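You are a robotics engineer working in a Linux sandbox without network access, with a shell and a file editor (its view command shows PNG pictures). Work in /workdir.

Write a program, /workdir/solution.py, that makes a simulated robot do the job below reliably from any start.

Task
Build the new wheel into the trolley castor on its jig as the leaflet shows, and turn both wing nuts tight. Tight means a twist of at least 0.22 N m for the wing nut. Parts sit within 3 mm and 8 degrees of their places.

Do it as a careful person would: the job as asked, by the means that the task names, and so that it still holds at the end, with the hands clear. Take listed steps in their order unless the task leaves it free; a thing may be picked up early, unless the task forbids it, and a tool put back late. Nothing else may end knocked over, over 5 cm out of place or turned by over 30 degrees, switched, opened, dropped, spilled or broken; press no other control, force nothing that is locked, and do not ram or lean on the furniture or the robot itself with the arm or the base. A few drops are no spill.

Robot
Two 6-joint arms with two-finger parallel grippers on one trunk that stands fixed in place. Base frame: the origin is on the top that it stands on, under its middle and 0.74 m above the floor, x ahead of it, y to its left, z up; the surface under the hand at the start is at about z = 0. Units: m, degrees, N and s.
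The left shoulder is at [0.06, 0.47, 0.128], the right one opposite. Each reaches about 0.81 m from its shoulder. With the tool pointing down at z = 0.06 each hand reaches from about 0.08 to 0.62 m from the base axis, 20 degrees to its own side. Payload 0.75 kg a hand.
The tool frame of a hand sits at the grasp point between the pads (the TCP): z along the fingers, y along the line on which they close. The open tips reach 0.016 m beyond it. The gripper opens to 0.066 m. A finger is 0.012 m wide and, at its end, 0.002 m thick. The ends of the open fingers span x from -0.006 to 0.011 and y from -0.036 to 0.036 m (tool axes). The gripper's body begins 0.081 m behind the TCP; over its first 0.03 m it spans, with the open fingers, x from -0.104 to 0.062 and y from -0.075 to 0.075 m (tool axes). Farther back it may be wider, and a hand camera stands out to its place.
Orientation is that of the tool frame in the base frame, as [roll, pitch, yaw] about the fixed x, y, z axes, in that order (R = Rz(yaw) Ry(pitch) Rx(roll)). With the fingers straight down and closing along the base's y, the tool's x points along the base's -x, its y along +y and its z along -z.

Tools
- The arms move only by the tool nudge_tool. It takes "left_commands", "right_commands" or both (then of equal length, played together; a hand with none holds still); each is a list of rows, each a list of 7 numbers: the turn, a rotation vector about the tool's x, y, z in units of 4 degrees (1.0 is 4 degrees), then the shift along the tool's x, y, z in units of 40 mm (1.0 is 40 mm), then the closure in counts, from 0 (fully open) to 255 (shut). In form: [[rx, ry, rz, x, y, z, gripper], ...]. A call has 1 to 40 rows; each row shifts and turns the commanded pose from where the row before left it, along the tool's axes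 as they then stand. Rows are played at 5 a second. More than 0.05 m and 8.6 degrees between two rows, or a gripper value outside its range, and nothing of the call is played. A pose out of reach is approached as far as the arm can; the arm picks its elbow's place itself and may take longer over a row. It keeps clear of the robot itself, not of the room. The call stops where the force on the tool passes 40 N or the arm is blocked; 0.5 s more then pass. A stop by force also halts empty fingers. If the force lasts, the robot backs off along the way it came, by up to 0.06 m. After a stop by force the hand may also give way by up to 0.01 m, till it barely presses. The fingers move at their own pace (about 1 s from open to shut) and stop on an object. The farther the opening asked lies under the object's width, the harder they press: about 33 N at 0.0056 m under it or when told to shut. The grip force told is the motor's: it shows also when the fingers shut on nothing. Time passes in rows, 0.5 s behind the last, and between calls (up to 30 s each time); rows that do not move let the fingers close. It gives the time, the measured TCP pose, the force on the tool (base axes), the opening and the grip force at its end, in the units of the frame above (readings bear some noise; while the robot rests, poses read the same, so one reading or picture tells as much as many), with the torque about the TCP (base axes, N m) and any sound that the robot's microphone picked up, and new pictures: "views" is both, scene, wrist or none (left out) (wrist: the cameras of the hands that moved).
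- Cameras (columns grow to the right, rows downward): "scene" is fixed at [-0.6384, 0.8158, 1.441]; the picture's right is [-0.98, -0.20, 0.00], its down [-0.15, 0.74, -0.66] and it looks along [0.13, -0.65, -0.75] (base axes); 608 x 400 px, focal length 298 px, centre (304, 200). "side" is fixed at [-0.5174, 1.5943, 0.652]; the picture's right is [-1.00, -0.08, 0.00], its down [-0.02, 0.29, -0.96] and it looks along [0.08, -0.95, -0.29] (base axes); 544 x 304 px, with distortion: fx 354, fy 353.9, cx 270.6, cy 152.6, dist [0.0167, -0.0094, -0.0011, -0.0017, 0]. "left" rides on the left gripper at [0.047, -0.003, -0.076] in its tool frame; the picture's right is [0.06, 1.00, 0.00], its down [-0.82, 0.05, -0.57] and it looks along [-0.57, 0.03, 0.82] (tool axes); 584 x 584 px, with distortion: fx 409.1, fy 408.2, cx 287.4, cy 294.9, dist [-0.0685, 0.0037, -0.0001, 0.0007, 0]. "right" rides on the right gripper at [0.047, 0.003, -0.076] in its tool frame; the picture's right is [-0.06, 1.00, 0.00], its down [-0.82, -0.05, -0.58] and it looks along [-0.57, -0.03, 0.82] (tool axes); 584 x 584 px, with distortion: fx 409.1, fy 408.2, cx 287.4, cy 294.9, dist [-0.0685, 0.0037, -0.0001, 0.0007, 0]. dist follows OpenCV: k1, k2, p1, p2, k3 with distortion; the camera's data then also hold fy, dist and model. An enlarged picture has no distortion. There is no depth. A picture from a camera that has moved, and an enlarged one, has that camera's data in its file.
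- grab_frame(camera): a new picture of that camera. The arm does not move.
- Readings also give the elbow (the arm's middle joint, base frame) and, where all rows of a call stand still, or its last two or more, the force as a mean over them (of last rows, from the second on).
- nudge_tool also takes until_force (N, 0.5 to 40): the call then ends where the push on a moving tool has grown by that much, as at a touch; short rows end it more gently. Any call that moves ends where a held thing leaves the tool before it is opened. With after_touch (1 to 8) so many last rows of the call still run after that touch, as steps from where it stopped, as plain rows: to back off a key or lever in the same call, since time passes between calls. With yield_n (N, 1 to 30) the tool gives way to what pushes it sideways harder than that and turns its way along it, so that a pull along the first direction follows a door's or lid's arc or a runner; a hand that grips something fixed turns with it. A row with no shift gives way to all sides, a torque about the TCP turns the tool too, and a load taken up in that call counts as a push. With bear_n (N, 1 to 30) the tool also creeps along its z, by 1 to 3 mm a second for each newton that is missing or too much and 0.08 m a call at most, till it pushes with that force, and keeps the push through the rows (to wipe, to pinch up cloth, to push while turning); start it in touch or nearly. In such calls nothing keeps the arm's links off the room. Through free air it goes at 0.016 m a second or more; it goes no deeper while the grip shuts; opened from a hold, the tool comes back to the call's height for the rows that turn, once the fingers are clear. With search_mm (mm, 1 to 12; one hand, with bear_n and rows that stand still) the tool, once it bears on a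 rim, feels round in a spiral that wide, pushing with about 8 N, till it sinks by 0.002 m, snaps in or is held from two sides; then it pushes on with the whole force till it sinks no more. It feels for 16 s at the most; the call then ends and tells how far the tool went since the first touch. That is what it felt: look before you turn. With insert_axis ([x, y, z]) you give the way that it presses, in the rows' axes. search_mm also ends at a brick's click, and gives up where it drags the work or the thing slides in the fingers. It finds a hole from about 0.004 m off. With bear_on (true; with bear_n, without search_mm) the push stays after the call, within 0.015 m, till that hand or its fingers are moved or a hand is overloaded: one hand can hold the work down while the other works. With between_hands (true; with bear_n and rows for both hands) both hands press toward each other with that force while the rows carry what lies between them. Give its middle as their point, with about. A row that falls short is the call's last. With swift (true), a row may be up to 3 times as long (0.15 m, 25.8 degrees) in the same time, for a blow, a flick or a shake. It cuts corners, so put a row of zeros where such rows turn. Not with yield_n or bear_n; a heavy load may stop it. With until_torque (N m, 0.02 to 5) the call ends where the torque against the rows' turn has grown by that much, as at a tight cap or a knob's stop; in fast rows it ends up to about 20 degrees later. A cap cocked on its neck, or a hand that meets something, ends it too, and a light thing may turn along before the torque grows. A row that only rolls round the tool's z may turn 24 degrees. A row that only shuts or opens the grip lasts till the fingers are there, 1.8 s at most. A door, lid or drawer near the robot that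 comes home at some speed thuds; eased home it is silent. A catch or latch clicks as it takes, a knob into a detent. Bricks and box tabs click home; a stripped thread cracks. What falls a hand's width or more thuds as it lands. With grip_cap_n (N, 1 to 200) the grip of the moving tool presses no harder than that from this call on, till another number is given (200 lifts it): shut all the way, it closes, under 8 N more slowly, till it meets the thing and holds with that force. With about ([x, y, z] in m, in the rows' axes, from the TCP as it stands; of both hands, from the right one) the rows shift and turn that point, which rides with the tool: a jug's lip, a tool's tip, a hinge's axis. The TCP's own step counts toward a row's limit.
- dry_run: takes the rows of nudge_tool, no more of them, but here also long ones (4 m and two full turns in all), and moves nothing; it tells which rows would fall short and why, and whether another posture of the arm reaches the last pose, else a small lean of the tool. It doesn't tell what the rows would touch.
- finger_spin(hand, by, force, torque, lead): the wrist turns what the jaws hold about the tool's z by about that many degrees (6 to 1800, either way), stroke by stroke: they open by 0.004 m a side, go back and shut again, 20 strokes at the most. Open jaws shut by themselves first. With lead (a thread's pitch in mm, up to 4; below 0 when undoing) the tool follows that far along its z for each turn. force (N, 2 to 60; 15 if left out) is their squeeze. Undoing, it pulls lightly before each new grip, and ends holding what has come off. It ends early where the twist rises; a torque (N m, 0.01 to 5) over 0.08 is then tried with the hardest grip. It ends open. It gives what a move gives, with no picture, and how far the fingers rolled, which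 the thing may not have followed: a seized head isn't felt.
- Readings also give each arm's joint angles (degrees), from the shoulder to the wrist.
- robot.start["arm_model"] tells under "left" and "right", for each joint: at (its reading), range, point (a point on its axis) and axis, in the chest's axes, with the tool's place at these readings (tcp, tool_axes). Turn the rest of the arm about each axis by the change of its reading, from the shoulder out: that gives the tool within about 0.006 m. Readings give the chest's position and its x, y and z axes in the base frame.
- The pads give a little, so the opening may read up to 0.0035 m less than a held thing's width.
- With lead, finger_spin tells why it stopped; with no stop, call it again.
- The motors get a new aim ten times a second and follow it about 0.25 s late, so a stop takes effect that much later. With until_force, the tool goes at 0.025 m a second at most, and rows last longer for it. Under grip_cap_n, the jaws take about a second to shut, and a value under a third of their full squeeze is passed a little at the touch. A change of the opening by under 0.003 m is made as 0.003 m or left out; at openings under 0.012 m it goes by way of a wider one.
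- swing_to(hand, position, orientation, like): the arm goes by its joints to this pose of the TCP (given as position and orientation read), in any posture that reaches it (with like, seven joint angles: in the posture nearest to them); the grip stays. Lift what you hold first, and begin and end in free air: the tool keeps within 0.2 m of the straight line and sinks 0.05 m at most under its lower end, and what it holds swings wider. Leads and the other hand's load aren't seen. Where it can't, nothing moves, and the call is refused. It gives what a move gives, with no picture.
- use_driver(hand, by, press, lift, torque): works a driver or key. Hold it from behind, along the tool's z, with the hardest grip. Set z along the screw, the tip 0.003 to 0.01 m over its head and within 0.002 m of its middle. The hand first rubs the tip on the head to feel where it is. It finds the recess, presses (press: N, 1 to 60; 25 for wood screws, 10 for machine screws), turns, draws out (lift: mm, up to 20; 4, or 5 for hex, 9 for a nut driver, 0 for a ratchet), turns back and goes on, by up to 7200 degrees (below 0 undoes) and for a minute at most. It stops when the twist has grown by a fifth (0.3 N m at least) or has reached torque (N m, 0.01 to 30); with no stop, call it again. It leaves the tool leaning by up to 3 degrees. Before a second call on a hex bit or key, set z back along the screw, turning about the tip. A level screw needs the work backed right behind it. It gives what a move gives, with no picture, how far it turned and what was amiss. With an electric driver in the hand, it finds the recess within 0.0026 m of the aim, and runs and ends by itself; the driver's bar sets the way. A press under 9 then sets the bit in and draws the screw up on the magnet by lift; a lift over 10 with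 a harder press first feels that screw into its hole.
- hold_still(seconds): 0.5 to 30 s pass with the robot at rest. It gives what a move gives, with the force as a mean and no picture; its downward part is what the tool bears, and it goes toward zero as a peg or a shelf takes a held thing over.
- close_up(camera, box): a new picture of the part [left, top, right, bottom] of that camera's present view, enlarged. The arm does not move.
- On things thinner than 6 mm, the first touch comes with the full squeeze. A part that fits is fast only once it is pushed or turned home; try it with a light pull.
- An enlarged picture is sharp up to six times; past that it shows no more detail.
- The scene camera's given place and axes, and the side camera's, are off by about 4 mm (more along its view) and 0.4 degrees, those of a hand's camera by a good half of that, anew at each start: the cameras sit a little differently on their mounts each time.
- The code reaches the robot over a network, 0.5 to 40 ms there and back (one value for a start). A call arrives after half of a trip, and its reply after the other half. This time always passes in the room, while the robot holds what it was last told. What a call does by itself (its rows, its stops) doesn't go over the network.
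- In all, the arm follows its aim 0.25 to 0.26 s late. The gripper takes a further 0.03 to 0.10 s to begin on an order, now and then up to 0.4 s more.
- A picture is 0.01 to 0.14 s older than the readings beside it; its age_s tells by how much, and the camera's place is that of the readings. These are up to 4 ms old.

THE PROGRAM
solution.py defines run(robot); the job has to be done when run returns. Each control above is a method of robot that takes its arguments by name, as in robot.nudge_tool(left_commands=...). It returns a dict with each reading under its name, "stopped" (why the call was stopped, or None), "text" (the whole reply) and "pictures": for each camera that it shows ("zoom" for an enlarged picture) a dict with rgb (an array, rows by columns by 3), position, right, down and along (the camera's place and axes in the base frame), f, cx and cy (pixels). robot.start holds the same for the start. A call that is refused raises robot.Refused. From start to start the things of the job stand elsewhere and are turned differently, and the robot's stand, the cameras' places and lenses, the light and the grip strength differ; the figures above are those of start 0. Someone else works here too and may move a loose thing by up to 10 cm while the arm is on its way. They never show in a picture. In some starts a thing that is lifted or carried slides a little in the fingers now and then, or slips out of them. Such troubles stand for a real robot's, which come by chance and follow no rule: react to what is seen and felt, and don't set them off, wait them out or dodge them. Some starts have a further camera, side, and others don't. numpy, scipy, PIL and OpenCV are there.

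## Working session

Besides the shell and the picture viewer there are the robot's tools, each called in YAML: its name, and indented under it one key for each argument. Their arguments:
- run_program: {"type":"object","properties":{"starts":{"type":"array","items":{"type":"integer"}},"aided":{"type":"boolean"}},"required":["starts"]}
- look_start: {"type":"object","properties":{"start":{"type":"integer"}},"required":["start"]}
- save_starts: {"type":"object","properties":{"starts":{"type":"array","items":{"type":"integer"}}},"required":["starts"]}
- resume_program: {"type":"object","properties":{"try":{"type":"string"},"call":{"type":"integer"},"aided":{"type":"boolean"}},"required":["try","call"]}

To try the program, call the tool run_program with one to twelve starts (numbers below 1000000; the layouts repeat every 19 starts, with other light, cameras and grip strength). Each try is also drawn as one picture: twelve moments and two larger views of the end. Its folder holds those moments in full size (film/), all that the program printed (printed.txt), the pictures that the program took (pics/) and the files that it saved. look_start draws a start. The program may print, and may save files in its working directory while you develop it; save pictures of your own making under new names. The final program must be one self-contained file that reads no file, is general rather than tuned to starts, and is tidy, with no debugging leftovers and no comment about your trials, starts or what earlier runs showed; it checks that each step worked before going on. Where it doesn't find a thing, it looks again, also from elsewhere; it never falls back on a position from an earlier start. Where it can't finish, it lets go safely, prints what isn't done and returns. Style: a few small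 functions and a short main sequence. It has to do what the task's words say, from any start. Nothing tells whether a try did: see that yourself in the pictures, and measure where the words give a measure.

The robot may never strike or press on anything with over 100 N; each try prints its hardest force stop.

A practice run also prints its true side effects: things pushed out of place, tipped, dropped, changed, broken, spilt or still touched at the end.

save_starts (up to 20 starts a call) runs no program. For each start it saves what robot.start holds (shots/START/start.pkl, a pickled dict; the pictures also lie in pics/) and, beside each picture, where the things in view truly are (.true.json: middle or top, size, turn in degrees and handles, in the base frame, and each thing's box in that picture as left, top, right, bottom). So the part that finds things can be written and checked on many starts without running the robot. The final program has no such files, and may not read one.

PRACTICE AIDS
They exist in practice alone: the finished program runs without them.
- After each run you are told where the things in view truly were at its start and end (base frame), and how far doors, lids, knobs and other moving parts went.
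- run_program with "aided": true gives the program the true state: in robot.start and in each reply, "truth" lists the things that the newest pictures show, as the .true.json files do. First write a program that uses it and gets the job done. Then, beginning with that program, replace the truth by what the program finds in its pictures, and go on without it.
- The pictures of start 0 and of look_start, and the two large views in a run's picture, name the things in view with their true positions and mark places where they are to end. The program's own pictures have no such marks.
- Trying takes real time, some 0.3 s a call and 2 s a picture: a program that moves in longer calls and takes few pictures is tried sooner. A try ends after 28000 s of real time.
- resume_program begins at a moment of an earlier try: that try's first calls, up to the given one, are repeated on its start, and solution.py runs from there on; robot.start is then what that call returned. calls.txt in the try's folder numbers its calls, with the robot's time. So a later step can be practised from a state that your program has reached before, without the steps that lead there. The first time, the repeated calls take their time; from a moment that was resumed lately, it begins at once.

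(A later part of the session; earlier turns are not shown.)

```bash
cd /workdir && cat src/40_arm.py src/50_calib.py
```

```text
# ---------------------------------------------------------------- the arms

OPENING = 66.0 * MM
PAD = np.array([2.0, 0.0, 12.0]) * MM     # the middle of the pads' ends, in the tool frame
FINGER_END = 15.7 * MM


class Trouble(Exception):
    """A step did not work, but can be tried again."""


class Stuck(Exception):
    """The job cannot be finished."""


def finger_outline(opening):
    """The edges of both fingers, each with the finger on the same hand of its tangent."""
    edges = [((8.4, 0, 15.7), (-2.0, 0, 15.7), 8), ((-2.0, 0, 15.7), (-18.6, 4.6, -30), 24),
             ((13.0, 13.1, -10), (7.9, 2.1, 15.7), 20)]
    rows = []
    for side in (-1, 1):
        for a, b, count in edges:
            ends = [(np.array(end) + [0, opening / MM / 2, 0]) * [1, side, 1] for end in (a, b)]
            rows.append(line(*ends[::side], count + 2)[1:-1])
    return lambda eye: np.vstack(rows)


def picture_camera(picture):
    axes = np.stack([picture["right"], picture["down"], picture["along"]], 1)
    return Pose(squared_up(axes), picture["position"])


class Arm:
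    """One arm. Its poses are true ones: the joints' offsets and friction are allowed for here."""

    JOINTS = [0, 1, 3, 4, 5, 6]

    def __init__(self, robot, name):
        self.robot, self.name = robot, name
        start = robot.start
        model, chest = start["arm_model"][name], np.array(start["chest position"])
        self.home_angles = np.radians(model["at"])[self.JOINTS]
        self.limits = np.radians(model["range"])[self.JOINTS]
        self.points = np.array(model["point"])[self.JOINTS] + chest
        self.axes = unit(np.array(model["axis"])[self.JOINTS])
        self.home = Pose(squared_up(np.transpose(model["tool_axes"])), model["tcp"] + chest)
        self.shoulder = self.points[1]
        self.side = np.sign(self.shoulder[1])
        self.offsets = np.zeros(6)      # true joint angles less read ones
        self.lag = np.zeros(6)          # commanded joint angles less read ones
        self.barred = []                # poses that the robot kept it from
        self.closure = 0.0
        self.neutral = np.zeros(2)
        self.read(start)
        self.mount = self.tool.inverse() @ picture_camera(start["pictures"][name])

    # kinematics

    def chain(self, angles):
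        """The tool's pose and its Jacobian."""
        R, t, points, axes = np.eye(3), np.zeros(3), [], []
        for point, axis, angle in zip(self.points, self.axes, angles - self.home_angles):
            points.append(R @ point + t)
            axes.append(R @ axis)
            R = R @ turn(axis * angle)
            t = points[-1] - R @ point
        pose = Pose(R, t) @ self.home
        return pose, np.vstack([np.cross(axes, pose.t - points).T, np.transpose(axes)])

    def solve(self, pose, angles):
        """The joint angles near the given ones for a pose, and by how much they miss it."""
        for _ in range(30):
            reached, jacobian = self.chain(angles)
            miss = reached.step_to(pose)
            if norm(miss) < 1e-5:
                break
            step = np.linalg.solve(jacobian.T @ jacobian + 1e-5 * np.eye(6), jacobian.T @ miss)
            angles = angles + step * min(1, 0.4 / np.abs(step).max())
        return angles, norm(miss)

    def posture(self, pose):
        """The read joint angles for a true pose, or None where it is not well within reach."""
        outward = pose.t - 0.2 * pose.axis - self.shoulder
        if norm(outward) > 0.598:
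            return None
        angles = np.radians([-self.side * heading(outward), 10, 80, 0, 85, 0])
        across = self.chain(angles)[0].R.T @ pose.R[:, 0]
        angles[5] = np.radians(heading(across)) * np.sign(self.axes[5] @ self.home.axis)
        angles, miss = self.solve(pose, angles)
        angles = np.radians(wrap(np.degrees(angles - self.offsets)))
        margin = np.radians([5, 4, 10, 70, 4, 4])
        inside = np.all(angles > self.limits[:, 0] + margin) and np.all(angles < self.limits[:, 1] - margin)
        return angles if miss < 1e-3 and inside and angles[4] > 0.25 else None

    def read(self, reply):
        self.reply = reply
        rotation = Rotation.from_euler("xyz", reply[f"{self.name}_orientation"], degrees=True).as_matrix()
        angles = np.radians(reply[f"{self.name}_joint angles"])[self.JOINTS]
        self.angles = self.solve(Pose(rotation, reply[f"{self.name}_position"]), angles)[0]
        self.opening = reply[f"{self.name}_grip_width"]
        self.force = np.array(reply[f"{self.name}_contact_force"])
        self.torque = np.array(reply[f"{self.name}_wrist_torque"])

    @property
    def tool(self):
        return self.chain(self.angles + self.offsets)[0]

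    @property
    def wrist(self):
        """The last joint's angle; it grows as the tool turns about its z."""
        return float(np.degrees(self.angles[5]) * np.sign(self.axes[5] @ self.home.axis))

    @property
    def holding(self):
        return self.closure > 250 and self.opening > 5 * MM

    def distance(self, point):
        return norm((point - self.shoulder)[:2])

    # motion

    def play(self, angles):
        """How far each joint's command has to lead for the joint to move at all."""
        return np.radians([0.15, 1.5 * self.distance(self.chain(angles)[0].t), 0.28, 0.1, 0.08, 0.03])

    def follow(self, path, **options):
        """Lead the joints through these read angles, a row for each."""
        before, lag = self.angles, self.lag
        command, rows = self.chain(before + lag)[0], []
        for angles in path:
            play = self.play(angles)
            lag = np.clip(lag + 20 * (angles - before), -play, play)
            target = self.chain(angles + lag)[0]
            step = command.inverse() @ target
            rows.append([*(np.degrees(turn_of(step.R)) / 4), *(step.t / 0.04), self.closure])
            before, command = angles, target
        origin = self.angles
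        self.send(rows, **options)
        moved = self.angles - origin
        trailing = (np.abs(moved) > play + 0.003) & (len(path) < 3)
        lag = np.where(trailing, np.sign(moved) * play, np.clip(before + lag - self.angles, -play, play))
        self.lag = 0 * lag if self.reply["stopped"] else lag

    def send(self, rows, **options):
        rows = [[float(value) for value in row] for row in rows]
        self.read(self.robot.nudge_tool(**{f"{self.name}_commands": rows}, views="none", **options))
        if self.reply["stopped"]:  # dev
            note("STOPPED", why=self.reply["stopped"])  # dev

    def glide(self, pose, pace=30 * MM, **options):
        """Go straight to a pose, by `pace` a row at the most. Tells whether nothing stopped the arm."""
        goal, start = self.posture(pose), self.tool
        if goal is None:
            raise Trouble(f"the {self.name} arm cannot reach {pose.t.round(3)}")
        origin, swing = self.angles, np.degrees(np.abs(goal - self.angles))
        count = max(norm(pose.t - start.t) / pace, (swing[0] + swing[5]) / 6.0, swing[1:5].sum() / 12.0, swing[3:5].sum() / 6)
        if count > 3:
            shares = np.linspace(0, 1, int(np.ceil(count * 1.3)) + 2)[1:]
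            shares = shares - 0.3 * np.sin(2 * np.pi * shares) / (2 * np.pi)
        else:
            shares = np.linspace(0, 1, int(np.ceil(count + 1e-6)) + 1)[1:]
        path = []
        for share in shares:
            between = origin + share * (goal - origin) + self.offsets
            target = Pose(self.chain(between)[0].R, start.t + share * (pose.t - start.t))
            path.append(self.solve(target, between)[0] - self.offsets)
        for first in range(0, len(path), 40):
            self.follow(path[first:first + 40], **options)
            if self.reply["stopped"]:
                return False
            if "would meet" in self.reply["text"] and norm(self.chain(path[first:first + 40][-1])[0].t - self.chain(self.angles)[0].t) > 8 * MM:
                self.barred.append(pose)
                raise Trouble(f"the {self.name} arm would meet the robot")
        return True

    def raised(self, pose, point, rise):
        """The pose from which `settle` comes down by `rise` to a pose."""
        out = (pose(point) - self.shoulder) * [1, 1, 0]
        R = turn(0.75 * rise * np.cross(out, UP) / (out @ out)) @ pose.R
        return Pose(R, pose(point) + rise * UP - R @ point)

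    def settle(self, pose, point=PAD, across=0.5 * MM, guided=-np.inf, stride=2.5 * MM, patience=3):
        """Bring a point of the tool over its place in a pose and down to it. Returns how far above it stays.

        Only the shoulder lowers it and only light joints steer it, so that a touch does not push it aside.
        It waits to be centred before it sinks to the height `guided`, and below that it is no longer steered.
        It gives up after `patience` strides without headway.
        """
        stalls = rounds = 0
        while True:
            tool, jacobian = self.chain(self.angles + self.offsets)
            miss = np.r_[pose(point) - tool(point), tool.step_to(pose)[3:]]
            high, aside, over = -miss[2], norm(miss[:2]), tool(point)[2] - guided
            steered = over > 0
            there = high < 0.7 * MM or stalls >= patience
            sinking = not there and not (steered and over < 9 * MM and aside > across + over / 20 and rounds < 6)
            rounds += not sinking
            note("settle", miss=miss, force=self.force)  # dev
            if there and (not steered or aside < across or rounds > 3):
                return high
            miss *= (0.65 if aside < MM else 0.85) * steered
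            miss[2] = -min(high, stride) * sinking
            jacobian[:3] += np.cross(jacobian[3:].T, tool.R @ point).T
            joints = [3, 4, 5] + [1] * bool(sinking) + [0] * bool(abs(miss[3:] @ jacobian[3:, 3]) > 0.009)
            weights = np.array([1, 1, 1 if sinking else 0, 0.01, 0.01, 0.01])
            step = np.zeros(6)
            step[joints] = np.linalg.lstsq(weights[:, None] * jacobian[:, joints], weights * miss, rcond=None)[0]
            self.follow([self.angles + step * min(1, 0.03 / max(np.abs(step).max(), 1e-9))])
            if sinking:
                stalls = stalls + 1 if self.tool(point)[2] - tool(point)[2] > 0.3 * miss[2] else 0

    def spread(self, opening):
        """Let the fingers go to this opening during the next move."""
        self.closure = float(np.clip(255 * (1 - opening / OPENING), 0, 255))

    def grip(self, opening, **options):
        self.spread(opening)
        self.send([[0] * 6 + [self.closure]], **options)

    # sight

    def view_of(self, picture):
        view = View(picture, self.tool @ self.mount, self.neutral)
        view.hide_fingers(self.tool, self.opening)
        return view

    def look(self):
        return self.view_of(self.robot.grab_frame(camera=self.name)["pictures"][self.name])

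    def look_closely(self, point, width):
        """An enlarged picture of what lies within `width` round a point."""
        lens = self.robot.start["pictures"][self.name]
        local = (self.tool @ self.mount).inverse()(point)
        flat, size = local[:2] / local[2], min(lens["rgb"].shape[:2])
        middle = flat * (1 + lens["dist"][0] * (flat @ flat)) * lens["f"] + [lens["cx"], lens["cy"]]
        half = int(np.clip(width * lens["f"] / local[2], size / 6, size - 2) / 2)
        column, row = (int(value) for value in np.clip(middle, half, size - 1 - half))
        box = [column - half, row - half, column + half, row + half]
        return self.view_of(self.robot.close_up(camera=self.name, box=box)["pictures"]["zoom"])

    def find_mount(self):
        """Correct the camera's place on the hand by where it sees the fingers, and its colours by the table."""
        picture = self.robot.grab_frame(camera=self.name)["pictures"][self.name]
        view = self.view_of(picture)
        spots = plan_grid(self.tool.t * [1, 1, 0] + 0.1 * X, 0.2, 0.01).reshape(-1, 3)
        pixels = view.pixels(spots[view.shows(spots)])[:, None]
        self.neutral += [np.median(view.sample(colour, pixels)) for colour in (view.warmth, view.green)]
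        view = View(picture, self.mount)
        darkness = -np.log(view.rgb.max(2) + 25) / 2
        fingers = fit([view], finger_outline(self.opening), Pose(), (6, 4, 2, 1, 0.5, 0.4), (3, 3, 3, .01, .01, .01), [darkness])
        if fingers.support > 0.6:
            self.mount = fingers.inverse() @ self.mount
        return fingers.support > 0.6


# ---------------------------------------------------------------- getting one's bearings

SAFE = 0.135        # the height of the tool on its ways


def hand_axes(yaw, pitch=0.0, roll=0.0):
    """Fingers down, with the camera looking toward `yaw`; a positive pitch makes it look steeper."""
    return about(UP, yaw) @ about(Y, pitch) @ about(X, roll) @ DOWN


def viewpoint(arm, point, distance, axes, slant=23.0):
    """The tool's pose from which its camera sees a point at a distance, `slant` off the fingers' line."""
    return Pose(axes, point - axes @ (arm.mount.t + distance * about(Y, -slant)[:, 2]))


def outward(arm, point):
    return heading(point - arm.shoulder)


def lifted(arm, pose, height):
    """The pose at a height or above it, drawn in toward the shoulder as far as that takes."""
    inward = unit((arm.shoulder - pose.t) * [1, 1, 0])
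    for step in range(0, 60, 4):
        above = pose.moved(UP * max(height - pose.t[2], 0) + inward * step * MM)
        if arm.posture(above) is not None:
            break
    return above


def go(arm, pose, pace=30 * MM):
    if not arm.glide(pose, pace):
        raise Trouble(f"the {arm.name} arm was {arm.reply['stopped']}")


def rise(arm, height, pace=30 * MM):
    """Lift the hand straight up. After pressing, the first move may only take the load off."""
    here = arm.tool
    for _ in range(3):
        if arm.tool.t[2] < height - 7 * MM:
            go(arm, lifted(arm, here, height), pace)


def travel(arm, pose):
    """Go to a pose over the top of everything."""
    way = arm.tool.step_to(pose)
    if norm(way[:2]) > 12 * MM or norm(way[3:]) > 0.2:
        rise(arm, SAFE)
        if pose.t[2] < SAFE:
            go(arm, lifted(arm, pose, SAFE))
    go(arm, pose)


def park(arm):
    place = np.array([0.22, arm.side * 0.40, 0.19])
    travel(arm, Pose(hand_axes(0, 10), place))


def hide_built(view, jig, built):
    for kind, pose in built:
        view.hide(kind.hull(jig @ pose), 2 * MM)


def sight_jig(arm, guess=None, built=()):
    """The jig's pose as this arm's camera sees it now, or None."""
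    view = arm.look()
    free, rough, best = view.free, jig_guess(view), None
    guesses = [guess] if guess else []
    if rough:
        yaws = [yaw for yaw in (rough.yaw, rough.yaw + 180) if not built or abs(wrap(yaw - guess.yaw)) < 90]
        guesses += [flat_pose(rough.t, yaw) for yaw in yaws]
    for pose in guesses:
        view.free = free.copy()
        hide_built(view, pose, built)
        pose = fit_jig([view], pose)
        if pose.seen > (60 if built else 90) and pose.support > (best.support if best else 0.72):
            best = pose
        if best and best.support > 0.85:
            break
    return best


def adjust(arms, sightings, jig):
    """Fit the joints' offsets, the cameras' mounts and the jig's place to all sightings of the jig."""
    doubt = np.r_[np.radians([1.5, 1, 1, 4, 2, 3]), [0.25 * MM] * 3, np.radians([0.2] * 3)]

    def unpack(values):
        bodies = {}
        for arm, own in zip(arms, values[3:].reshape(-1, 12) * doubt):
            bodies[arm] = own[:6], Pose(t=PAD + own[6:9]) @ Pose(turn(own[9:])) @ Pose(t=-PAD) @ arm.first_mount
        return flat_pose(jig.t * [1, 1, 0] + [values[0] * MM, values[1] * MM, 0], jig.yaw + values[2]), bodies

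    def misses(values):
        place, bodies = unpack(values)
        rows = [values[3:]]
        for arm, angles, seen, weight in sightings:
            offsets, mount = bodies[arm]
            rows.append(weight @ place.step_to(arm.chain(angles + offsets)[0] @ mount @ seen))
        return np.concatenate(rows)

    values = least_squares(misses, np.zeros(3 + 12 * len(arms))).x
    jig, bodies = unpack(least_squares(misses, values, loss="soft_l1", f_scale=2).x)
    for arm in arms:
        arm.offsets, arm.mount = bodies[arm]
    return jig


def get_bearings(arms):
    """Find the jig, and learn from several views of it where each arm truly is."""
    noise = np.diag(np.r_[[0.25 * MM] * 3, np.radians([0.08] * 3)] ** 2)
    sightings, jig = [], None

    def add_sighting(arm, guess):
        pose = sight_jig(arm, guess)
        if pose is None:
            return guess
        spread = np.linalg.inv(pose.information + np.eye(6)) + noise
        weight = np.linalg.cholesky(np.linalg.inv(spread)).T
        sightings.append((arm, arm.angles, (arm.tool @ arm.mount).inverse() @ pose, weight))
        return adjust(arms, sightings, guess or pose)

    for arm in arms:
        park(arm)
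        if not arm.find_mount():
            travel(arm, arm.tool.moved([0.08, 0, 0]))
            arm.find_mount()
        arm.first_mount = arm.mount
    for arm in arms:
        for y in (0.03, 0.14, -0.06):
            if jig is None:
                spot = np.array([0.24, arm.side * y, 0.02])
                pose = viewpoint(arm, spot, 0.30, hand_axes(outward(arm, spot)), 27)
                if arm.posture(pose) is not None:
                    travel(arm, pose)
                    jig = add_sighting(arm, None)
        for yaw, pitch, roll in ((0, 0, 0), (-60, 5, 0), (0, 0, 15), (60, 5, 0), (130, 5, 0), (0, 0, -15), (0, -10, 0)):
            if jig is not None:
                spot = jig([0, 0, 0.02])
                axes = hand_axes(outward(arm, spot) - arm.side * yaw, pitch, roll)
                pose = viewpoint(arm, spot, 0.235, axes)
                inward = unit((arm.shoulder - spot) * [1, 1, 0])
                options = [pose.moved(inward * step) for step in (0, 0.03, 0.06)]
                for pose in [pose for pose in options if arm.posture(pose) is not None][:1]:
                    travel(arm, pose)
                    jig = add_sighting(arm, jig)
        park(arm)
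    if jig is None:
        raise Trouble("the jig was not found")
    return jig
```

```bash
cd /workdir && cat src/60_find.py src/70_handle.py
```

```text
# ---------------------------------------------------------------- finding parts

CELL = 4 * MM
TABLE = plan_grid(np.array([0.2, 0.0, 0.0]), 0.68, CELL)[110:240]
BODY = np.array([(x, side * y, z) for side in (-1, 1)       # the hand's outermost points, in the tool frame
                 for x, y, z in ((25, 75, -80), (-25, 75, -80), (-102, 22, -93), (-114, 22, -116), (62, 10, -72), (22, 30, -30))]) * MM


class Bench:
    """The arms, and what they know of the table."""

    def __init__(self, robot):
        self.robot = robot
        self.arms = [Arm(robot, "left"), Arm(robot, "right")]
        self.jig = None
        self.built = []         # the parts on the jig, with their poses in its frame
        self.busy = None        # the arm that is not parked
        self.forget()

    def forget(self):
        self.views = []         # wide pictures of the table
        self.room = np.zeros(TABLE.shape[:2], np.float32)       # how far bare table extends round each cell

    def remember(self, view):
        warmth, green = (np.abs(cv2.GaussianBlur(colour, (0, 0), 2)) for colour in (view.warmth, view.green))
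        bare = view.sample((warmth < 0.075) * (green < 0.06) * view.free, view.pixels(TABLE))
        self.room = cv2.distanceTransform(bare | (self.room > 0), cv2.DIST_L2, 5) * CELL
        self.views.append(view)

    def room_at(self, point):
        cell = np.round((point - TABLE[0, 0])[:2] / CELL).astype(int)
        return self.room[tuple(np.clip(cell, 0, np.array(self.room.shape) - 1))]

    def use(self, arm):
        if self.busy not in (None, arm):
            park(self.busy)
        self.busy = arm

    def pin(self, x, z=TIP):
        return self.jig((x * MM, 0, z * MM))

    def arm_for(self, point, goal=None):
        """The arm nearest to a point, or of those that reach it the one nearest to a goal."""
        able = [arm for arm in self.arms if arm.distance(point) < 0.555 and goal is not None]
        return min(able, key=lambda arm: arm.distance(goal)) if able else min(self.arms, key=lambda arm: arm.distance(point))


def awkwardness(bench, arm, pose):
    """The cost of a pose: for a wound-up wrist, and for the hand's body near robot, leaflet, jig or boards."""
    angles, body = arm.posture(pose), pose(BODY)
    columns = min(np.linalg.norm((body - column)[:, :2], axis=1).min() for column in (0 * UP, arm.shoulder))
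    barred = any(norm(pose.step_to(other) * [1, 1, 0.3, 0.1, 0.1, 0.1]) < 0.03 for other in arm.barred)
    if angles is None or barred or columns < 0.06 or body[:, 2].min() < 8 * MM:
        return np.inf
    leaflet = max((body[:, 0] - 0.4 * body[:, 2] - np.maximum(np.abs(body[:, 1]) - 0.4, 0)).max() - 0.33, 0)
    jig = np.all(np.abs(bench.jig.inverse()(body)) < [0.12, 0.06, 0.09], axis=1).sum()
    boards = sum(point[2] < 24 * MM and bench.room_at(point) < 12 * MM for point in body)
    return 0.15 * angles[5] ** 2 + 0.3 * angles[3] ** 2 + 60 * leaflet + 100 * max(0.09 - columns, 0) + 2 * (jig + boards)


def easiest(bench, arm, poses, cost=lambda pose: 0):
    """The pose of least cost, or None where none is in reach."""
    costs = [awkwardness(bench, arm, pose) + cost(pose) for pose in poses]
    return poses[int(np.argmin(costs))] if np.isfinite(min(costs, default=np.inf)) else None


def survey(bench, near):
    """Take wide pictures of the table, the nearest to a point first."""
    spots = [np.array([x, side * y, 0.01]) for side in (1, -1)
             for x, y in ((0.27, 0.26), (0.33, 0.39), (0.34, 0.15), (0.15, 0.15), (0.14, 0.31), (0.30, 0.04),
                          (0.17, 0.03), (0.05, 0.22), (0.30, 0.54))]
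    for spot in [near] + sorted((spot for spot in spots if norm(spot - near) > 0.04), key=lambda spot: norm(spot - near)):
        arm = bench.arm_for(spot)
        pose = viewpoint(arm, spot * [1, 1, 0], 0.3, hand_axes(outward(arm, spot), 12), 20)
        if arm.posture(pose) is not None:
            bench.use(arm)
            if not arm.holding:
                arm.spread(OPENING)
            travel(arm, pose)
            view = arm.look()
            bench.remember(view)
            note("survey", view=view, spot=spot)  # dev
            yield view


def on_leaflet(view, point, radius):
    """Whether what lies round a point at the table's back has not the colour of table or wood."""
    ring = point + np.vstack([circle(radius / MM + gap, 0, count=24)[:, :3] for gap in (8, 16, 24)]) * MM
    ring = ring[view.shows(ring)]
    return point[0] > 0.34 and (len(ring) < 12 or np.mean(view.sample(view.warmth, view.pixels(ring)[:, None]) > -0.1) < 0.5)


def candidates(bench, view, kind):
    """The middles of what may be loose parts of a kind in a wide picture, each with its merit."""
    hide_built(view, bench.jig, bench.built)
    points = [point for point in blobs(view, kind, bench.jig) if not on_leaflet(view, point, kind.radius)
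              and point[0] > -0.06 and norm(point) > 0.07 and min(arm.distance(point) for arm in bench.arms) > 0.11]
    poses = [recognise(view, kind, point, 0.3 * kind.radius + 5 * MM) for point in points]
    return [(pose.support, pose(kind.middle)) for pose in poses if pose and pose.support > 0.45 and pose.seen > 20]


def inspect(bench, arm, kind, point):
    """Look closely at where a part's middle may be. Returns the arm, its picture and the part's pose, or None."""
    height = kind.height / 2 + 48 * MM + 0.7 * kind.radius
    pose = easiest(bench, arm, [Pose(hand_axes(yaw), point + UP * height) for yaw in range(0, 360, 30)],
                   lambda pose: 0.5 * norm(arm.tool.step_to(pose)[3:]))
    if pose is None:
        return None
    bench.use(arm)
    arm.spread(OPENING)
    travel(arm, pose)
    view = arm.look_closely(point, 2 * kind.radius + 55 * MM)
    hide_built(view, bench.jig, bench.built)
    sample("inspect", view, kind, point=point)  # dev
    part = recognise(view, kind, point, 18 * MM, closely=True)
    if part and merit(part) < 0.8:
        part = max(part, recognise(view, kind, part(kind.middle), 8 * MM, closely=True) or part, key=merit)
    note("inspect", view=view, kind=kind, pose=part)  # dev
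    return (arm, view, part) if part and merit(part) > (0.56 if kind is NUT else 0.62) else None


def find(bench, kind, near, goal, left_there=False):
    """Find a loose part: where it was left, in the pictures at hand, then in new ones, beginning near a point."""
    tried = []
    pool = [(2, near)] * left_there + [found for view in bench.views for found in candidates(bench, view, kind)]
    for looks, view in enumerate(chain([None], survey(bench, near))):
        pool += candidates(bench, view, kind) if view else []
        for support, point in sorted(pool, key=lambda found: -found[0]):
            if support > 0.59 - 0.05 * looks and all(norm((point - other)[:2]) > 8 * MM for other in tried):
                tried.append(point)
                found = inspect(bench, bench.arm_for(point, goal), kind, point)
                if found:
                    return found
    raise Trouble(f"no {kind.name} was found")


def free_spot(bench, arms, room):
    """A place of bare table within easy reach of the given arms."""
    near = np.array([0.18, 0.0, 0.0]) if len(arms) > 1 else np.array([0.12, 0.18 * arms[0].side, 0.0])
    reaches = np.array([np.linalg.norm((TABLE - arm.shoulder)[..., :2], axis=2) for arm in arms])
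    usable = (reaches.max(0) < (0.545 if len(arms) > 1 else 0.47)) & (reaches.min(0) > 0.26) & (np.abs(TABLE[..., 0] - 0.19) < 0.15)
    usable &= np.linalg.norm(TABLE, axis=2) > 0.11
    strain = 0.5 * np.maximum(reaches.max(0) - 0.42, 0) + 0.05 * np.linalg.norm(TABLE - near, axis=2)
    for looks, _ in enumerate(chain([None], survey(bench, near))):
        wanted = room + max(30 - 10 * looks, 0) * MM
        worth = np.where(usable & (bench.room > wanted), np.minimum(bench.room, room + 50 * MM) - strain, -np.inf)
        if np.isfinite(worth.max()):
            note("spot", at=TABLE.reshape(-1, 3)[worth.argmax()], room=float(bench.room.ravel()[worth.argmax()]))  # dev
            return TABLE.reshape(-1, 3)[worth.argmax()]
    raise Trouble("no free place on the table was found")


# ---------------------------------------------------------------- taking and setting down

GAP = 4 * MM            # between a part and each finger before they shut
TOPPLED = 45.0          # a part that is tilted by more has to be set upright first
LEANS = (38.0, -47.0)   # how far the hand can pitch close to the table


def in_hand(kind, axes):
    """The pose in the tool frame of a part that is gripped with the tool's axes standing so to its own."""
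    ends = np.array([0.5 * MM if kind is NUT else 3 * MM, 0, FINGER_END])
    return Pose(axes, UP * kind.hold - axes @ ends).inverse()


def righting_grips(kind, part, share):
    """Grips on a toppled part with the hand leaning toward its top, so that a lean the other way rights it."""
    waist, pad = part(UP * (12.3 * MM if kind is NUT else kind.height / 2)), np.array([2.5, 0, 13.0]) * MM
    leans = LEANS if kind is NUT else (26, 26)
    turns = [hand_axes(heading(part.axis) + yaw, share * lean) for yaw, lean in zip((0, 180), leans)]
    if kind is NUT:
        turns = [align(R[:, 1], part.R[:, 0] * np.sign(part.R[:, 0] @ R[:, 1])) @ R for R in turns]
    return [Pose(R, waist - R @ pad).inverse() @ part for R in turns]


def clutter(view, kind, part):
    """A cost of tool poses, for edges in the picture where the fingers would come down."""
    view.hide(kind.hull(part), 1.5 * MM)
    tone = cv2.GaussianBlur(view.tone, (0, 0), 0.5 * MM * view.scale(part.t))
    slope = np.linalg.norm(np.dstack(np.gradient(tone, axis=(0, 1))), axis=2) * MM * view.scale(part.t)
    edges = (np.clip(slope / 0.05 - 0.4, 0, 1) * view.free).astype(np.float32)
    room = np.array([(x, side * (kind.width / MM / 2 + y), 15.7 - z)
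                     for x in range(-5, 12, 2) for side in (-1, 1) for y in range(1, 12) for z in (0, 8)]) * MM
    return lambda pose: 12 * float(view.sample(edges, view.pixels(pose(room))[:, None]).mean())


def sighting_pose(kind, pose):
    """From a tool pose that holds a part on a pin's tip, the one from which the camera sees that tip."""
    aside = {WHEEL: 0 * X, PLATE: 27 * MM * Y}.get(kind, (kind.radius + 6 * MM) * X)
    return pose.moved(12 * MM * UP - pose.R @ aside * [1, 1, 0])


def placing(bench, arm, kind, held, x):
    """The best tool pose that holds a part at the height of the pins' tips, or None."""
    yaws = (0,) if kind is PLATE else range(0, 360, 15)
    poses = [bench.jig @ flat_pose((x * MM, 0, TIP * MM), yaw) @ held.inverse() for yaw in yaws]
    poses = [pose for pose in poses if arm.posture(sighting_pose(kind, pose)) is not None
             and arm.posture(pose.moved(22 * MM * UP)) is not None]
    return easiest(bench, arm, poses, lambda pose: 3 * (kind is not NUT) * (pose.R[:, 1] @ bench.jig.R[:, 0]) ** 4)


def choose_grip(bench, arm, view, kind, part, x):
    """How a part is to lie in the hand, and whether it can go straight to its pin like that."""
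    cost = clutter(view, kind, part)
    toppled = part.tilt > TOPPLED
    for pitch in () if toppled else (0,) if kind is NUT else (0, -8, 8):
        grips = [in_hand(kind, hand_axes(yaw, pitch)) for yaw in kind.yaws]
        groups = [[held] for held in grips] if kind is PLATE else [grips]
        grips = [held for group in groups if placing(bench, arm, kind, group[0], x) for held in group]
        pose = easiest(bench, arm, [part @ held.inverse() for held in grips], cost)
        if pose:
            return pose.inverse() @ part, True
    for share in (1, 0.5, 0):
        grips = righting_grips(kind, part, share) if toppled else [in_hand(kind, hand_axes(yaw, 30 * (1 - share) * sign)) for yaw in kind.yaws for sign in (-1, 1)]
        pose = easiest(bench, arm, [part @ held.inverse() for held in grips], cost)
        if pose and arm.posture(pose.moved(25 * MM * UP)) is not None:
            return pose.inverse() @ part, False
    raise Trouble(f"the {kind.name} is out of reach")


def follow_up(view, kind, pose, slack):
    """The pose of a part that is thought to lie within `slack` of a pose, or None."""
    sample("follow", view, kind, pose=pose)  # dev
    part = home_in(view, kind, pose, slack)
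    good = merit(part) > 0.55
    if np.degrees(norm(np.cross(part.axis, pose.axis))) < 2.5:
        level = Pose(align(part.axis, pose.axis) @ part.R, part.t)
        part = refine(view, kind, level.moved(part(UP * kind.height) - level(UP * kind.height)), 0.3, (1, 1, 1, 0.05, 0.05, 3))
    note("free", view=view, kind=kind, pose=part)  # dev
    return part if good else None


def let_go(arm, kind, height):
    """Open the fingers a little and lift the hand to a height."""
    arm.grip(max(kind.width, arm.opening) + 2 * GAP)
    note("opened", force=arm.force, z=arm.tool.t[2])  # dev
    rise(arm, height, 12 * MM)


def take(bench, arm, kind, part, held):
    """Pick a part up. Returns its pose in the tool frame."""
    clear = max(kind.height - kind.hold, 4 * MM) + 6 * MM
    bench.use(arm)
    arm.spread(kind.width + 2 * GAP + 4 * MM * (part.tilt > TOPPLED))
    travel(arm, (part @ held.inverse()).moved((clear + 8 * MM) * UP))
    before = part  # dev
    part = follow_up(arm.look_closely(part(kind.middle), 2 * kind.radius + 25 * MM), kind, part, 5 * MM)
    if part is None:
        raise Trouble(f"the {kind.name} is no longer where it was")
    note("again", shift=before.step_to(part), support=part.support)  # dev
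    pose = part @ held.inverse()
    arm.glide(arm.raised(pose, PAD, clear + 3 * MM))
    arm.settle(pose, across=0.8 * MM, stride=3.5 * MM, patience=2)
    held = arm.tool.inverse() @ part
    held.t[1] -= held(UP * kind.hold)[1]
    arm.grip(0)
    note("gripped", opening=arm.opening, force=arm.reply[f"{arm.name}_grip_force"])  # dev
    for view in bench.views:
        view.hide(kind.hull(part), 4 * MM)
    gripped = -4.5 * MM < arm.opening - kind.width < 1.5 * MM
    if not (gripped and arm.glide(arm.tool.moved(24 * MM * UP), 5 * MM)):
        let_go(arm, kind, pose.t[2] + 30 * MM)
        raise Trouble(f"the {kind.name} did not come up in the fingers")
    return held


def lowering(kind, held, spot, yaw):
    """The tool's pose that stands a held part on a spot, as upright as the hand's lean allows."""
    if held.axis[2] > 0 and kind is SPACER:
        held = held @ Pose(about(X, 180), UP * kind.height)
    R = about(UP, yaw) @ held.R.T
    excess = np.degrees(np.arccos(min(-R[2, 2], 1))) - abs(LEANS[int(R[2, 0] < 0)])
    R = about(unit(np.cross(R[:, 2], -UP)), max(excess, 0)) @ R
    ends = np.array([(-2 * MM, 0, FINGER_END), (8.4 * MM, 0, FINGER_END)])
    foot = circle(9 if kind is NUT else kind.width / MM / 2, 0)[:, :3] * MM
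    foot = held(np.vstack([foot, foot + min(kind.height, 9 * MM) * UP]))
    return Pose(R, spot - R @ held.t * [1, 1, 0] - UP * ((np.vstack([ends, foot]) @ R[2]).min() + 2.5 * MM))


def set_down(bench, arm, kind, held, spot):
    """Stand a held part on the table."""
    pose = easiest(bench, arm, [lowering(kind, held, spot, yaw) for yaw in range(0, 360, 15)],
                   lambda pose: 0 if arm.posture(pose.moved(0.03 * UP)) is not None else np.inf)
    if pose is None:
        raise Trouble(f"the {kind.name} cannot be set down")
    bench.use(arm)
    travel(arm, arm.raised(pose, held.t, 12 * MM))
    arm.settle(pose, held.t, guided=np.inf, stride=2 * MM, patience=2)
    let_go(arm, kind, pose.t[2] + 35 * MM)


def fetch(bench, kind, x, near):
    """Get a part upright into a hand that reaches its pin. Returns that arm and the part's pose in its hand."""
    fitter = bench.arm_for(bench.pin(x))
    for moves in range(5):
        arm, view, part = find(bench, kind, near, bench.pin(x), left_there=moves > 0)
        if part.tilt < 2.5:
            part = flat_pose(part.t, part.yaw)
        held, ready = choose_grip(bench, arm, view, kind, part, x)
        note("grip", arm=arm.name, ready=ready, lean=180 - held.tilt)  # dev
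        if ready:
            return arm, take(bench, arm, kind, part, held)
        spot = free_spot(bench, [arm], 0.05) if part.tilt > TOPPLED else free_spot(bench, [arm, fitter], kind.radius + 6 * MM)
        set_down(bench, arm, kind, take(bench, arm, kind, part, held), spot)
        near = spot + kind.middle
    raise Trouble(f"the {kind.name} could not be got into the right grip")
```

```bash
cd /workdir && cat src/72_fit.py src/75_nut.py src/80_steps.py src/90_main.py; cat dev/mkfull.sh dev/hook.py dev/resume.sh dev/ed.py
```

```text
# ---------------------------------------------------------------- putting parts on the pins

def tip_outline(eye):
    return np.vstack([circle(3, 0), flanks(3.87, -7, -1.5, eye)])


def sight_tip(bench, view, x):
    """Correct the jig's place by where a pin's tip is seen. Tells whether it was seen."""
    guess = Pose(bench.jig.R, bench.pin(x))
    pose = match(view, tip_outline, [guess], 6 * MM, 0.15 * MM)[0]
    pose = fit([view], tip_outline, pose, (0.5, 0.3, 0.2), (2, 2, 0.02, 0.02, 0.02, 0.02))
    note("tip", view=view, outline=tip_outline, pose=pose, shift=pose.t - guess.t)  # dev
    seen = pose.support > 0.6 and pose.seen > 14
    if seen:
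        bench.jig = bench.jig.moved(pose.t - guess.t)
    return seen


def aim(bench, arm, kind, held, x):
    """Look at a held part and at its pin in one picture. Returns the part's pose in the hand."""
    if kind is PLATE:
        x = min((AXLE, STUD), key=lambda x: norm(bench.pin(x) - (arm.tool @ arm.mount).t))
    tip, part = bench.pin(x), arm.tool @ held
    view = arm.look_closely((part.t + tip) / 2 if kind.radius < 0.02 else part.t, 2 * kind.radius + 38 * MM)
    part = follow_up(view, kind, part, 6 * MM)
    if part is None or not arm.holding:
        raise Trouble(f"the {kind.name} is not in the hand as it was")
    note("held", shift=held.step_to(arm.tool.inverse() @ part), support=part.support)  # dev
    if kind is not WHEEL:
        view.hide(kind.hull(part), 0.3 * MM)
    if (kind is not WHEEL or part(UP * kind.height)[2] < tip[2]) and not sight_tip(bench, view, x):
        raise Trouble("the pin was not seen")
    return arm.tool.inverse() @ part


def thread(bench, arm, kind, held, x, end):
    """Bring a held part's bore over its pin and down it, to the height `end` if it slides freely."""
    def at(z):
        return bench.jig @ flat_pose((x * MM, 0, z * MM), yaw) @ held.inverse()

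    pose = placing(bench, arm, kind, held, x)
    if pose is None:
        raise Trouble(f"the pin is out of reach with the {kind.name} held like this")
    yaw = (pose @ held).yaw - bench.jig.yaw
    for _ in range(4):
        travel(arm, sighting_pose(kind, at(TIP)))
        held = aim(bench, arm, kind, held, x)
        top = TIP
        if kind is WHEEL:
            arm.glide(at(TIP + 8))
            arm.settle(at(TIP + 4), held.t, across=1.2 * MM)
            arm.glide(at(end + 22), 4 * MM)
            held = aim(bench, arm, kind, held, x)
            top = end + 12
        arm.glide(arm.raised(at(top - 3), held.t, 14 * MM), 8 * MM)
        high = arm.settle(at(end), held.t, guided=(top - 1.5) * MM, stride=2 * MM)
        if end + high / MM < top - 2.5 or not arm.holding:
            return
        rise(arm, at(TIP + 12).t[2], 8 * MM)
    raise Trouble(f"the {kind.name} did not go onto its pin")


def press(bench, arm, kind, x, seat, high):
    """Push a part down its pin with the finger ends. Returns how far over the top of its place they stop."""
    def at(z):
        return Pose(start.R, bench.pin(x, seat) + UP * (kind.height + z) - start.R @ ends)

    ends, start = np.array([3 * MM, 0, FINGER_END]), arm.tool
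    arm.spread(kind.rim)
    arm.glide(arm.raised(at(high), ends, 12 * MM), 6 * MM)
    left = high + 3 * MM + arm.settle(at(high + 3 * MM), ends, across=0.6 * MM)
    for _ in range(30):
        before = left
        arm.glide(at(max(left - 7 * MM, -3.5 * MM)), 4 * MM)
        left = arm.tool(ends)[2] - at(0)(ends)[2]
        note("press", left=left, miss=arm.tool.step_to(at(left)), force=arm.force)  # dev
        if arm.reply["stopped"] or left < -2.5 * MM or before - left < 0.3 * MM and (left < MM or arm.force[2] > 33):
            break
    rise(arm, start.t[2], 8 * MM)
    return left


def on_pin(bench, arm, kind, x, seat):
    """The pose in which a part is seen on its pin, or None."""
    arm.grip(OPENING)
    yaws = range(0, 180, 10) if kind is NUT else (0,)
    poses = [bench.jig @ flat_pose((x * MM, 0, z * MM), yaw) for z in np.arange(seat - 1, TIP + 2) for yaw in yaws]
    view = arm.look_closely(poses[len(poses) // 2](kind.middle), 2 * kind.radius + 40 * MM)
    for pin in (AXLE, STUD) if kind is not NUT else ():
        view.hide(bench.jig(np.vstack([circle(4, z, pin)[:, :3] for z in (seat + kind.height / MM, TIP)]) * MM), 0)
    sample("placed", view, kind, jig=bench.jig, x=x, seat=seat)  # dev
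    step = kind.radius / 40
    best = match(view, kind.outline, poses, max(1.0 * MM, step), step)[:3]
    part = max((refine(view, kind, pose, 0.6, (0.5, 0.5, 3, 4, 4, 6)) for pose in best), key=merit)
    note("placed", view=view, kind=kind, pose=part, high=part.t[2] - seat * MM)  # dev
    return part if merit(part) > (0.45 if kind is NUT else 0.6) else None


def push_home(bench, arm, kind, x, seat):
    """See to it that a part on a pin sits right down on its seat. Tells whether it is there at all."""
    for _ in range(5):
        part = on_pin(bench, arm, kind, x, seat)
        high = part.t[2] - seat * MM if part else (TIP - seat) * MM
        if high < 1.2 * MM:
            return True
        left = press(bench, arm, kind, x, seat, high)
        if left < 1.0 * MM:
            return bool(part) or left > -1.0 * MM
    raise Stuck(f"the {kind.name} does not go down to its seat")


# ---------------------------------------------------------------- turning the wing nuts

WRENCH = 22 * MM        # with this opening the fingers stand between the wings and push them round
CLEAR = 47 * MM         # with this one they pass outside the wings
WINGS = 80.5            # the height of the finger ends while they do
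PITCH = 1.25 * MM
TIGHT = 0.7             # N m as read: well over what is asked, for friction shows in the reading


def roll(arm, angle, pace, **options):
    """Turn the wrist to an angle, by `pace` degrees a row. Tells whether nothing stopped it."""
    degrees = angle - arm.wrist
    count = int(abs(degrees) / pace) + 1
    for first in range(0, count, 40):
        arm.send([[0, 0, degrees / count / 4, 0, 0, 0, arm.closure]] * min(count - first, 40), **options)
        if arm.reply["stopped"]:
            return False
    return True


def centre(arm, hub, tolerance):
    """Stand the open hand upright round the nut."""
    ends = FINGER_END * UP
    for _ in range(4):
        miss = hub - arm.tool(ends)
        note("centre", miss=miss)  # dev
        if norm(miss[:2]) < tolerance and abs(miss[2]) < tolerance:
            return
        R = align(arm.tool.axis, -UP) @ arm.tool.R
        pose = Pose(R, hub - R @ ends)
        if miss[2] > -MM or norm(miss) > 8 * MM:
            arm.glide(arm.raised(pose, ends, 6 * MM), 8 * MM)
        arm.settle(pose, ends, across=MM, stride=2 * MM)


def tighten(arm):
    """Go on turning in small steps while the twist rises. Tells whether the nut came tight."""
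    twists = [0]
    while arm.wrist < 165 and (len(twists) < 8 or max(twists[-3:]) > 0.12):
        degrees = 2 if twists[-1] < TIGHT - 0.2 else 1
        arm.send([[0, 0, degrees / 4, 0, 0, 0, arm.closure], [0] * 6 + [arm.closure]])
        twists.append(arm.torque[2])
        note("tighten", wrist=arm.wrist, torque=arm.torque, force=arm.force)  # dev
        if twists[-1] > TIGHT:
            return True
    return False


def screw_down(bench, arm, x, seat):
    """Turn a wing nut on a pin, stroke by stroke, till it is tight. Tells whether there is one."""
    tight = False
    for _ in range(10):
        nut = on_pin(bench, arm, NUT, x, seat) or on_pin(bench, arm, NUT, x, seat)
        if nut is None:
            return False
        high = nut.t[2] - seat * MM
        if tight and high < 3.5 * MM:
            return True
        hub = np.r_[nut.t[:2], WINGS * MM]
        centre(arm, hub, 1.5 * MM)
        gap = arm.wrist + heading(arm.tool.R.T @ nut.R[:, 0])
        for stroke in range(4):
            pace = 2 if arm.wrist > 160 or tight else 20 if high - stroke * PITCH / 2 > 2.5 * MM else 6
            arm.grip(CLEAR)
            roll(arm, wrap(gap + 78, 180) - 78, 20)
            centre(arm, hub, 3 * MM)
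            arm.grip(WRENCH)
            tight = not roll(arm, 90, pace, until_torque=0.1) and tighten(arm)
            gap = arm.wrist - 42
            note("stroke", wrist=arm.wrist, torque=arm.torque, force=arm.force, miss=hub - arm.tool(FINGER_END * UP))  # dev
            if tight:
                roll(arm, arm.wrist - 15, 8)
                break
    raise Stuck("a wing nut does not come tight")


# ---------------------------------------------------------------- the job

# The leaflet's steps: the part, its place along the jig, and the height of its seat (mm).
LEAFLET = [(GUARD, AXLE, 24), (BEARING, AXLE, 30), (SPACER, AXLE, 37), (WHEEL, AXLE, 30), (BEARING, AXLE, 49),
           (GUARD, AXLE, 56), (PLATE, (AXLE + STUD) / 2, 62.5), (WASHER, AXLE, 65), (WASHER, STUD, 66),
           (NUT, AXLE, 67), (NUT, STUD, 68)]


def finish(bench, arm, kind, x, seat):
    """Seat or tighten a part that is thought to be on its pin. Tells whether it is there."""
    return screw_down(bench, arm, x, seat) if kind is NUT else push_home(bench, arm, kind, x, seat)


def put_on(bench, arm, kind, held, x, seat):
    """Put a held part onto its pin and let go of it."""
    thread(bench, arm, kind, held, x, {WHEEL: seat, PLATE: seat, NUT: TIP - 8}.get(kind, TIP - 12))
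    if kind is NUT:
        roll(arm, 130, 15, until_torque=0.15)
    else:
        let_go(arm, kind, (TIP + 30) * MM)


def empty_hands(bench, kind):
    """Set down what a hand still holds. Returns where, or else where that hand was."""
    for arm in bench.arms:
        if arm.holding:
            spot = free_spot(bench, [arm], kind.radius + 10 * MM)
            set_down(bench, arm, kind, in_hand(kind, hand_axes(0)), spot)
            return spot
    return bench.busy.tool.t * [1, 1, 0]


def check_jig(bench):
    """Sight the jig anew, for it stands loose."""
    arm = bench.arm_for(bench.jig.t)
    bench.use(arm)
    arm.spread(OPENING)
    for yaw, distance in ((0, 0.26), (-50, 0.3), (50, 0.3)):
        pose = viewpoint(arm, bench.jig.t, distance, hand_axes(outward(arm, bench.jig.t) + yaw))
        travel(arm, lifted(arm, pose, SAFE))
        seen = sight_jig(arm, bench.jig, bench.built)
        note("jig", pose=seen, shift=seen and bench.jig.step_to(seen))  # dev
        if seen:
            if max(norm((seen((x * MM, 0, 0)) - bench.pin(x))[:2]) for x in (AXLE, STUD)) > 3 * MM or abs(wrap(seen.yaw - bench.jig.yaw)) > 1:
                bench.jig = flat_pose(seen.t * [1, 1, 0], seen.yaw)
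            return


def is_on(bench, kind, x, seat):
    """Look whether a part that left the hand is on its pin, and if so finish with it."""
    arm = bench.arm_for(bench.pin(x))
    bench.use(arm)
    poses = [Pose(hand_axes(bench.jig.yaw + yaw), bench.pin(x, TIP + 35)) for yaw in (0, 180)]
    travel(arm, easiest(bench, arm, poses) or poses[0])
    return bool(on_pin(bench, arm, kind, x, seat)) and finish(bench, arm, kind, x, seat)


def build_in(bench, kind, x, seat):
    """Do one step of the leaflet, beginning anew after a mishap."""
    near = np.array([0.14, -0.26, 0] if kind is NUT else [0.27, 0.26 if kind in (GUARD, BEARING, SPACER) else -0.26, 0])
    brought = False
    for attempt in range(10):
        try:
            if attempt:
                bench.forget()
                near = empty_hands(bench, kind)
            if brought or kind is NUT:
                check_jig(bench)
            if brought and is_on(bench, kind, x, seat):
                return
            brought = False
            arm, held = fetch(bench, kind, x, near)
            brought = True
            put_on(bench, arm, kind, held, x, seat)
            if finish(bench, arm, kind, x, seat):
                return
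        except Trouble as trouble:
            print(f"Trying again: {trouble}")
            note("TROUBLE", why=str(trouble), at=bench.busy.tool.t)  # dev
    raise Stuck(f"the {kind.name} could not be built in")


def withdraw(bench, kind):
    """Let go safely and take the hands clear."""
    try:
        if bench.busy:
            empty_hands(bench, kind)
            park(bench.busy)
    except (Trouble, bench.robot.Refused) as trouble:
        print(f"The hands could not be taken clear: {trouble}")


def run(robot):
    robot = Logged(robot)  # dev
    bench = Bench(robot)
    kind = LEAFLET[0][0]
    try:
        bench.jig = get_bearings(bench.arms)
        for kind, x, seat in LEAFLET:
            note("=====", kind=kind); checkpoint(bench, step=len(bench.built))  # dev
            build_in(bench, kind, x, seat)
            bench.built.append((kind, Pose(t=(x * MM, 0, seat * MM))))
        print("The castor is built and both wing nuts are tight.")
    except (Trouble, Stuck, robot.Refused) as trouble:
        print(f"Stopped: {trouble}. Not built in:", ", ".join(step[0].name for step in LEAFLET[len(bench.built):]))
    withdraw(bench, kind)
#!/bin/bash
# mkfull.sh : solution.py = sources + harness + main (with notes)
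cd /workdir; dev/build.sh; cat src/[0-8]*.py dev/hook.py src/9*.py > solution.py; python3 -m py_compile solution.py
# ---- development harness (not part of the final program)
import pickle as _pickle, traceback as _tb, time as _time
_LOG = {'f': None, 'n': 0, 'calls': 0}
def _dump(x):
    if _LOG['f'] is not None:
        _pickle.dump(x, _LOG['f']); _LOG['f'].flush()
def mark(tag, **data):
    _dump(('mark', tag, data))
def _strip(reply):
    r = dict(reply)
    if r.get('pictures'):
        ps = {}
        for k, p in r['pictures'].items():
            p = dict(p); p['png'] = cv2.imencode('.png', p.pop('rgb'), [cv2.IMWRITE_PNG_COMPRESSION, 1])[1]; ps[k] = p
        r['pictures'] = ps
    return r
class Logged:
    def __init__(self, robot):
        _NOTE['robot'] = self; self._r = robot; self.start = robot.start; self.Refused = robot.Refused; self.last = robot.start
        self.truth = robot.start.get('truth')
        if type(robot).__name__ != 'Replay':
            _LOG['f'] = open('log.pkl', 'wb')
        _dump(('start', None, _strip(robot.start)))
    def __getattr__(self, name):
        def call(**kw):
            try:
                reply = getattr(self._r, name)(**kw)
            except self.Refused as e:
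                _dump(('refused', (name, kw), str(e))); raise
            _LOG['calls'] += 1
            _dump(("call", (name, kw), _strip(reply))); self.last = reply if "t" in reply else self.last
            if reply.get('truth'): self.truth = reply['truth']
            return reply
        return call
_NOTE = {'n': 0, 'robot': None, 'save': True}
def note(tag, view=None, kind=None, outline=None, pose=None, **data):
    words = []
    for k, v in data.items():
        if isinstance(v, np.ndarray) and v.shape == (6,) and k != 'angles':
            v = np.r_[v[:3] * 1e3, np.degrees(v[3:])].round(2).tolist()
        elif isinstance(v, np.ndarray):
            v = (v * (1e3 if np.abs(v).max() < 0.5 and k not in ('force', 'torque') else 1)).round(2).tolist()
        elif isinstance(v, float):
            v = round(v * (1e3 if abs(v) < 0.1 and k not in ('support', 'torque', 'force') else 1), 2)
        words.append(f'{k}={v}')
    if pose is not None:
        words.append(f'at={(pose.t * 1e3).round(1).tolist()} tilt={pose.tilt:.1f} sup={getattr(pose, "support", 0):.2f}/{getattr(pose, "seen", 0)}')
    name = ''
    if view is not None and _NOTE['save']:
        _NOTE['n'] += 1; name = f'n{_NOTE["n"]:03d}_{tag}.jpg'
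        im = np.clip(view.rgb[..., ::-1], 0, 255).astype(np.uint8).copy()
        im[cv2.morphologyEx(view.free, cv2.MORPH_GRADIENT, np.ones((2, 2))) > 0] = (255, 0, 255)
        outline = outline or (kind and kind.outline)
        if outline and pose is not None:
            e = outline(pose.inverse()(view.camera.t) / MM) * MM
            for q in view.pixels(pose(e[:, :3])):
                if np.all(np.abs(q) < 3000): cv2.circle(im, tuple(int(round(x * 16)) for x in q), 20, (0, 255, 0), -1, cv2.LINE_AA, 4)
        cv2.imwrite(name, im)
    r = _NOTE['robot']
    with open('notes.txt', 'a') as f:
        print(f'[{_LOG["calls"]} {r.last["t"] if r else 0:.0f}s {_time.time() - _T0:.0f}] {tag}', kind.name if kind else '', name[:4], *words, file=f)

_T0 = _time.time()
def checkpoint(bench, **extra):
    """Save the program's state so that a resumed try can go on from this call."""
    state = dict(jig=(bench.jig.R, bench.jig.t), built=[(k.name, p.R, p.t) for k, p in bench.built],
                 busy=bench.busy and bench.busy.name, extra=extra, calls=_LOG['calls'],
                 arms=[dict(offsets=a.offsets, lag=a.lag, closure=a.closure, neutral=a.neutral, mount=(a.mount.R, a.mount.t)) for a in bench.arms],
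                 start=_strip(bench.robot.start))
    _pickle.dump(state, open(f'state_{_LOG["calls"]}.pkl', 'wb')); note('checkpoint', **{k: v for k, v in extra.items() if isinstance(v, int)})
def restore(robot, path):
    state = _pickle.load(open(path, 'rb')); now = robot.start; start = state['start']
    for p in start['pictures'].values(): p['rgb'] = cv2.imdecode(p['png'], cv2.IMREAD_COLOR)
    robot.start = start; bench = Bench(robot); bench.jig = Pose(*state['jig']); _LOG['calls'] = state['calls']
    _dump(('origin', None, _strip(start)))
    if 't' not in now: now = robot.hold_still(seconds=0.5)
    robot.last = now
    kinds = {k.name: k for k in (GUARD, BEARING, SPACER, WHEEL, PLATE, WASHER, NUT)}
    bench.built = [(kinds[n], Pose(R, t)) for n, R, t in state['built']]
    for arm, a in zip(bench.arms, state['arms']):
        arm.offsets, arm.lag, arm.closure, arm.neutral, arm.mount = a['offsets'], a['lag'], a['closure'], a['neutral'], Pose(*a['mount'])
        arm.read(now)
        if arm.name == state['busy']: bench.busy = arm
    return bench, state['extra']

def sample(tag, view, kind, **data):
    """Keep the input of a perception step, for tests without the robot."""
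    if _LOG['f'] is None: return
    logs = np.log(view.rgb[::50, ::50] + 6)
    neutral = (float(np.mean(logs[..., 0] - logs[..., 2] - view.warmth[::50, ::50])), float(np.mean(logs[..., 1] - (logs[..., 0] + logs[..., 2]) / 2 - view.green[::50, ::50])))
    packed = dict(rgb=cv2.imencode('.png', np.clip(view.rgb, 0, 255).round().astype(np.uint8))[1], free=cv2.imencode('.png', view.free)[1],
                  cam=(view.camera.R, view.camera.t), focal=view.focal, centre=view.centre, neutral=neutral)
    data = {k: (v.R, v.t) if isinstance(v, Pose) else v for k, v in data.items()}
    with open('samples.pkl', 'ab') as f:
        _pickle.dump(dict(tag=tag, view=packed, kind=kind and kind.name, note=_NOTE['n'] + 1, **data), f)
#!/bin/bash
# resume.sh RUNDIR CALL [last step] : solution.py goes on from that checkpoint
cd /workdir; dev/build.sh; cat src/[0-8]*.py dev/hook.py > solution.py
cat >> solution.py <<EOF


def run(robot):
    robot = Logged(robot)
    bench, extra = restore(robot, '/workdir/runs/$1/state_$2.pkl')
    try:
        for step in LEAFLET[len(bench.built):${3:-11}]:
            note("=====", kind=step[0]); checkpoint(bench, step=len(bench.built))
            build_in(bench, *step); bench.built.append((step[0], Pose(t=(step[1] * MM, 0, step[2] * MM))))
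        checkpoint(bench, step=len(bench.built))
    except Exception:
        _tb.print_exc(file=__import__('sys').stdout)
    withdraw(bench, step[0])
EOF
python3 -m py_compile solution.py
def rep(path, old, new):
    p='/workdir/src/'+path; s=open(p).read()
    assert s.count(old)==1, (path, s.count(old), old[:60])
    open(p,'w').write(s.replace(old,new))
def fn(path, name, new):
    """replace a top-level function"""
    import re
    p='/workdir/src/'+path; s=open(p).read()
    a=s.index(f'\ndef {name}(')+1; b=s.find('\n\n\n',a); b=len(s.rstrip()) if b<0 else b
    open(p,'w').write(s[:a]+new.strip('\n')+s[b:])
```

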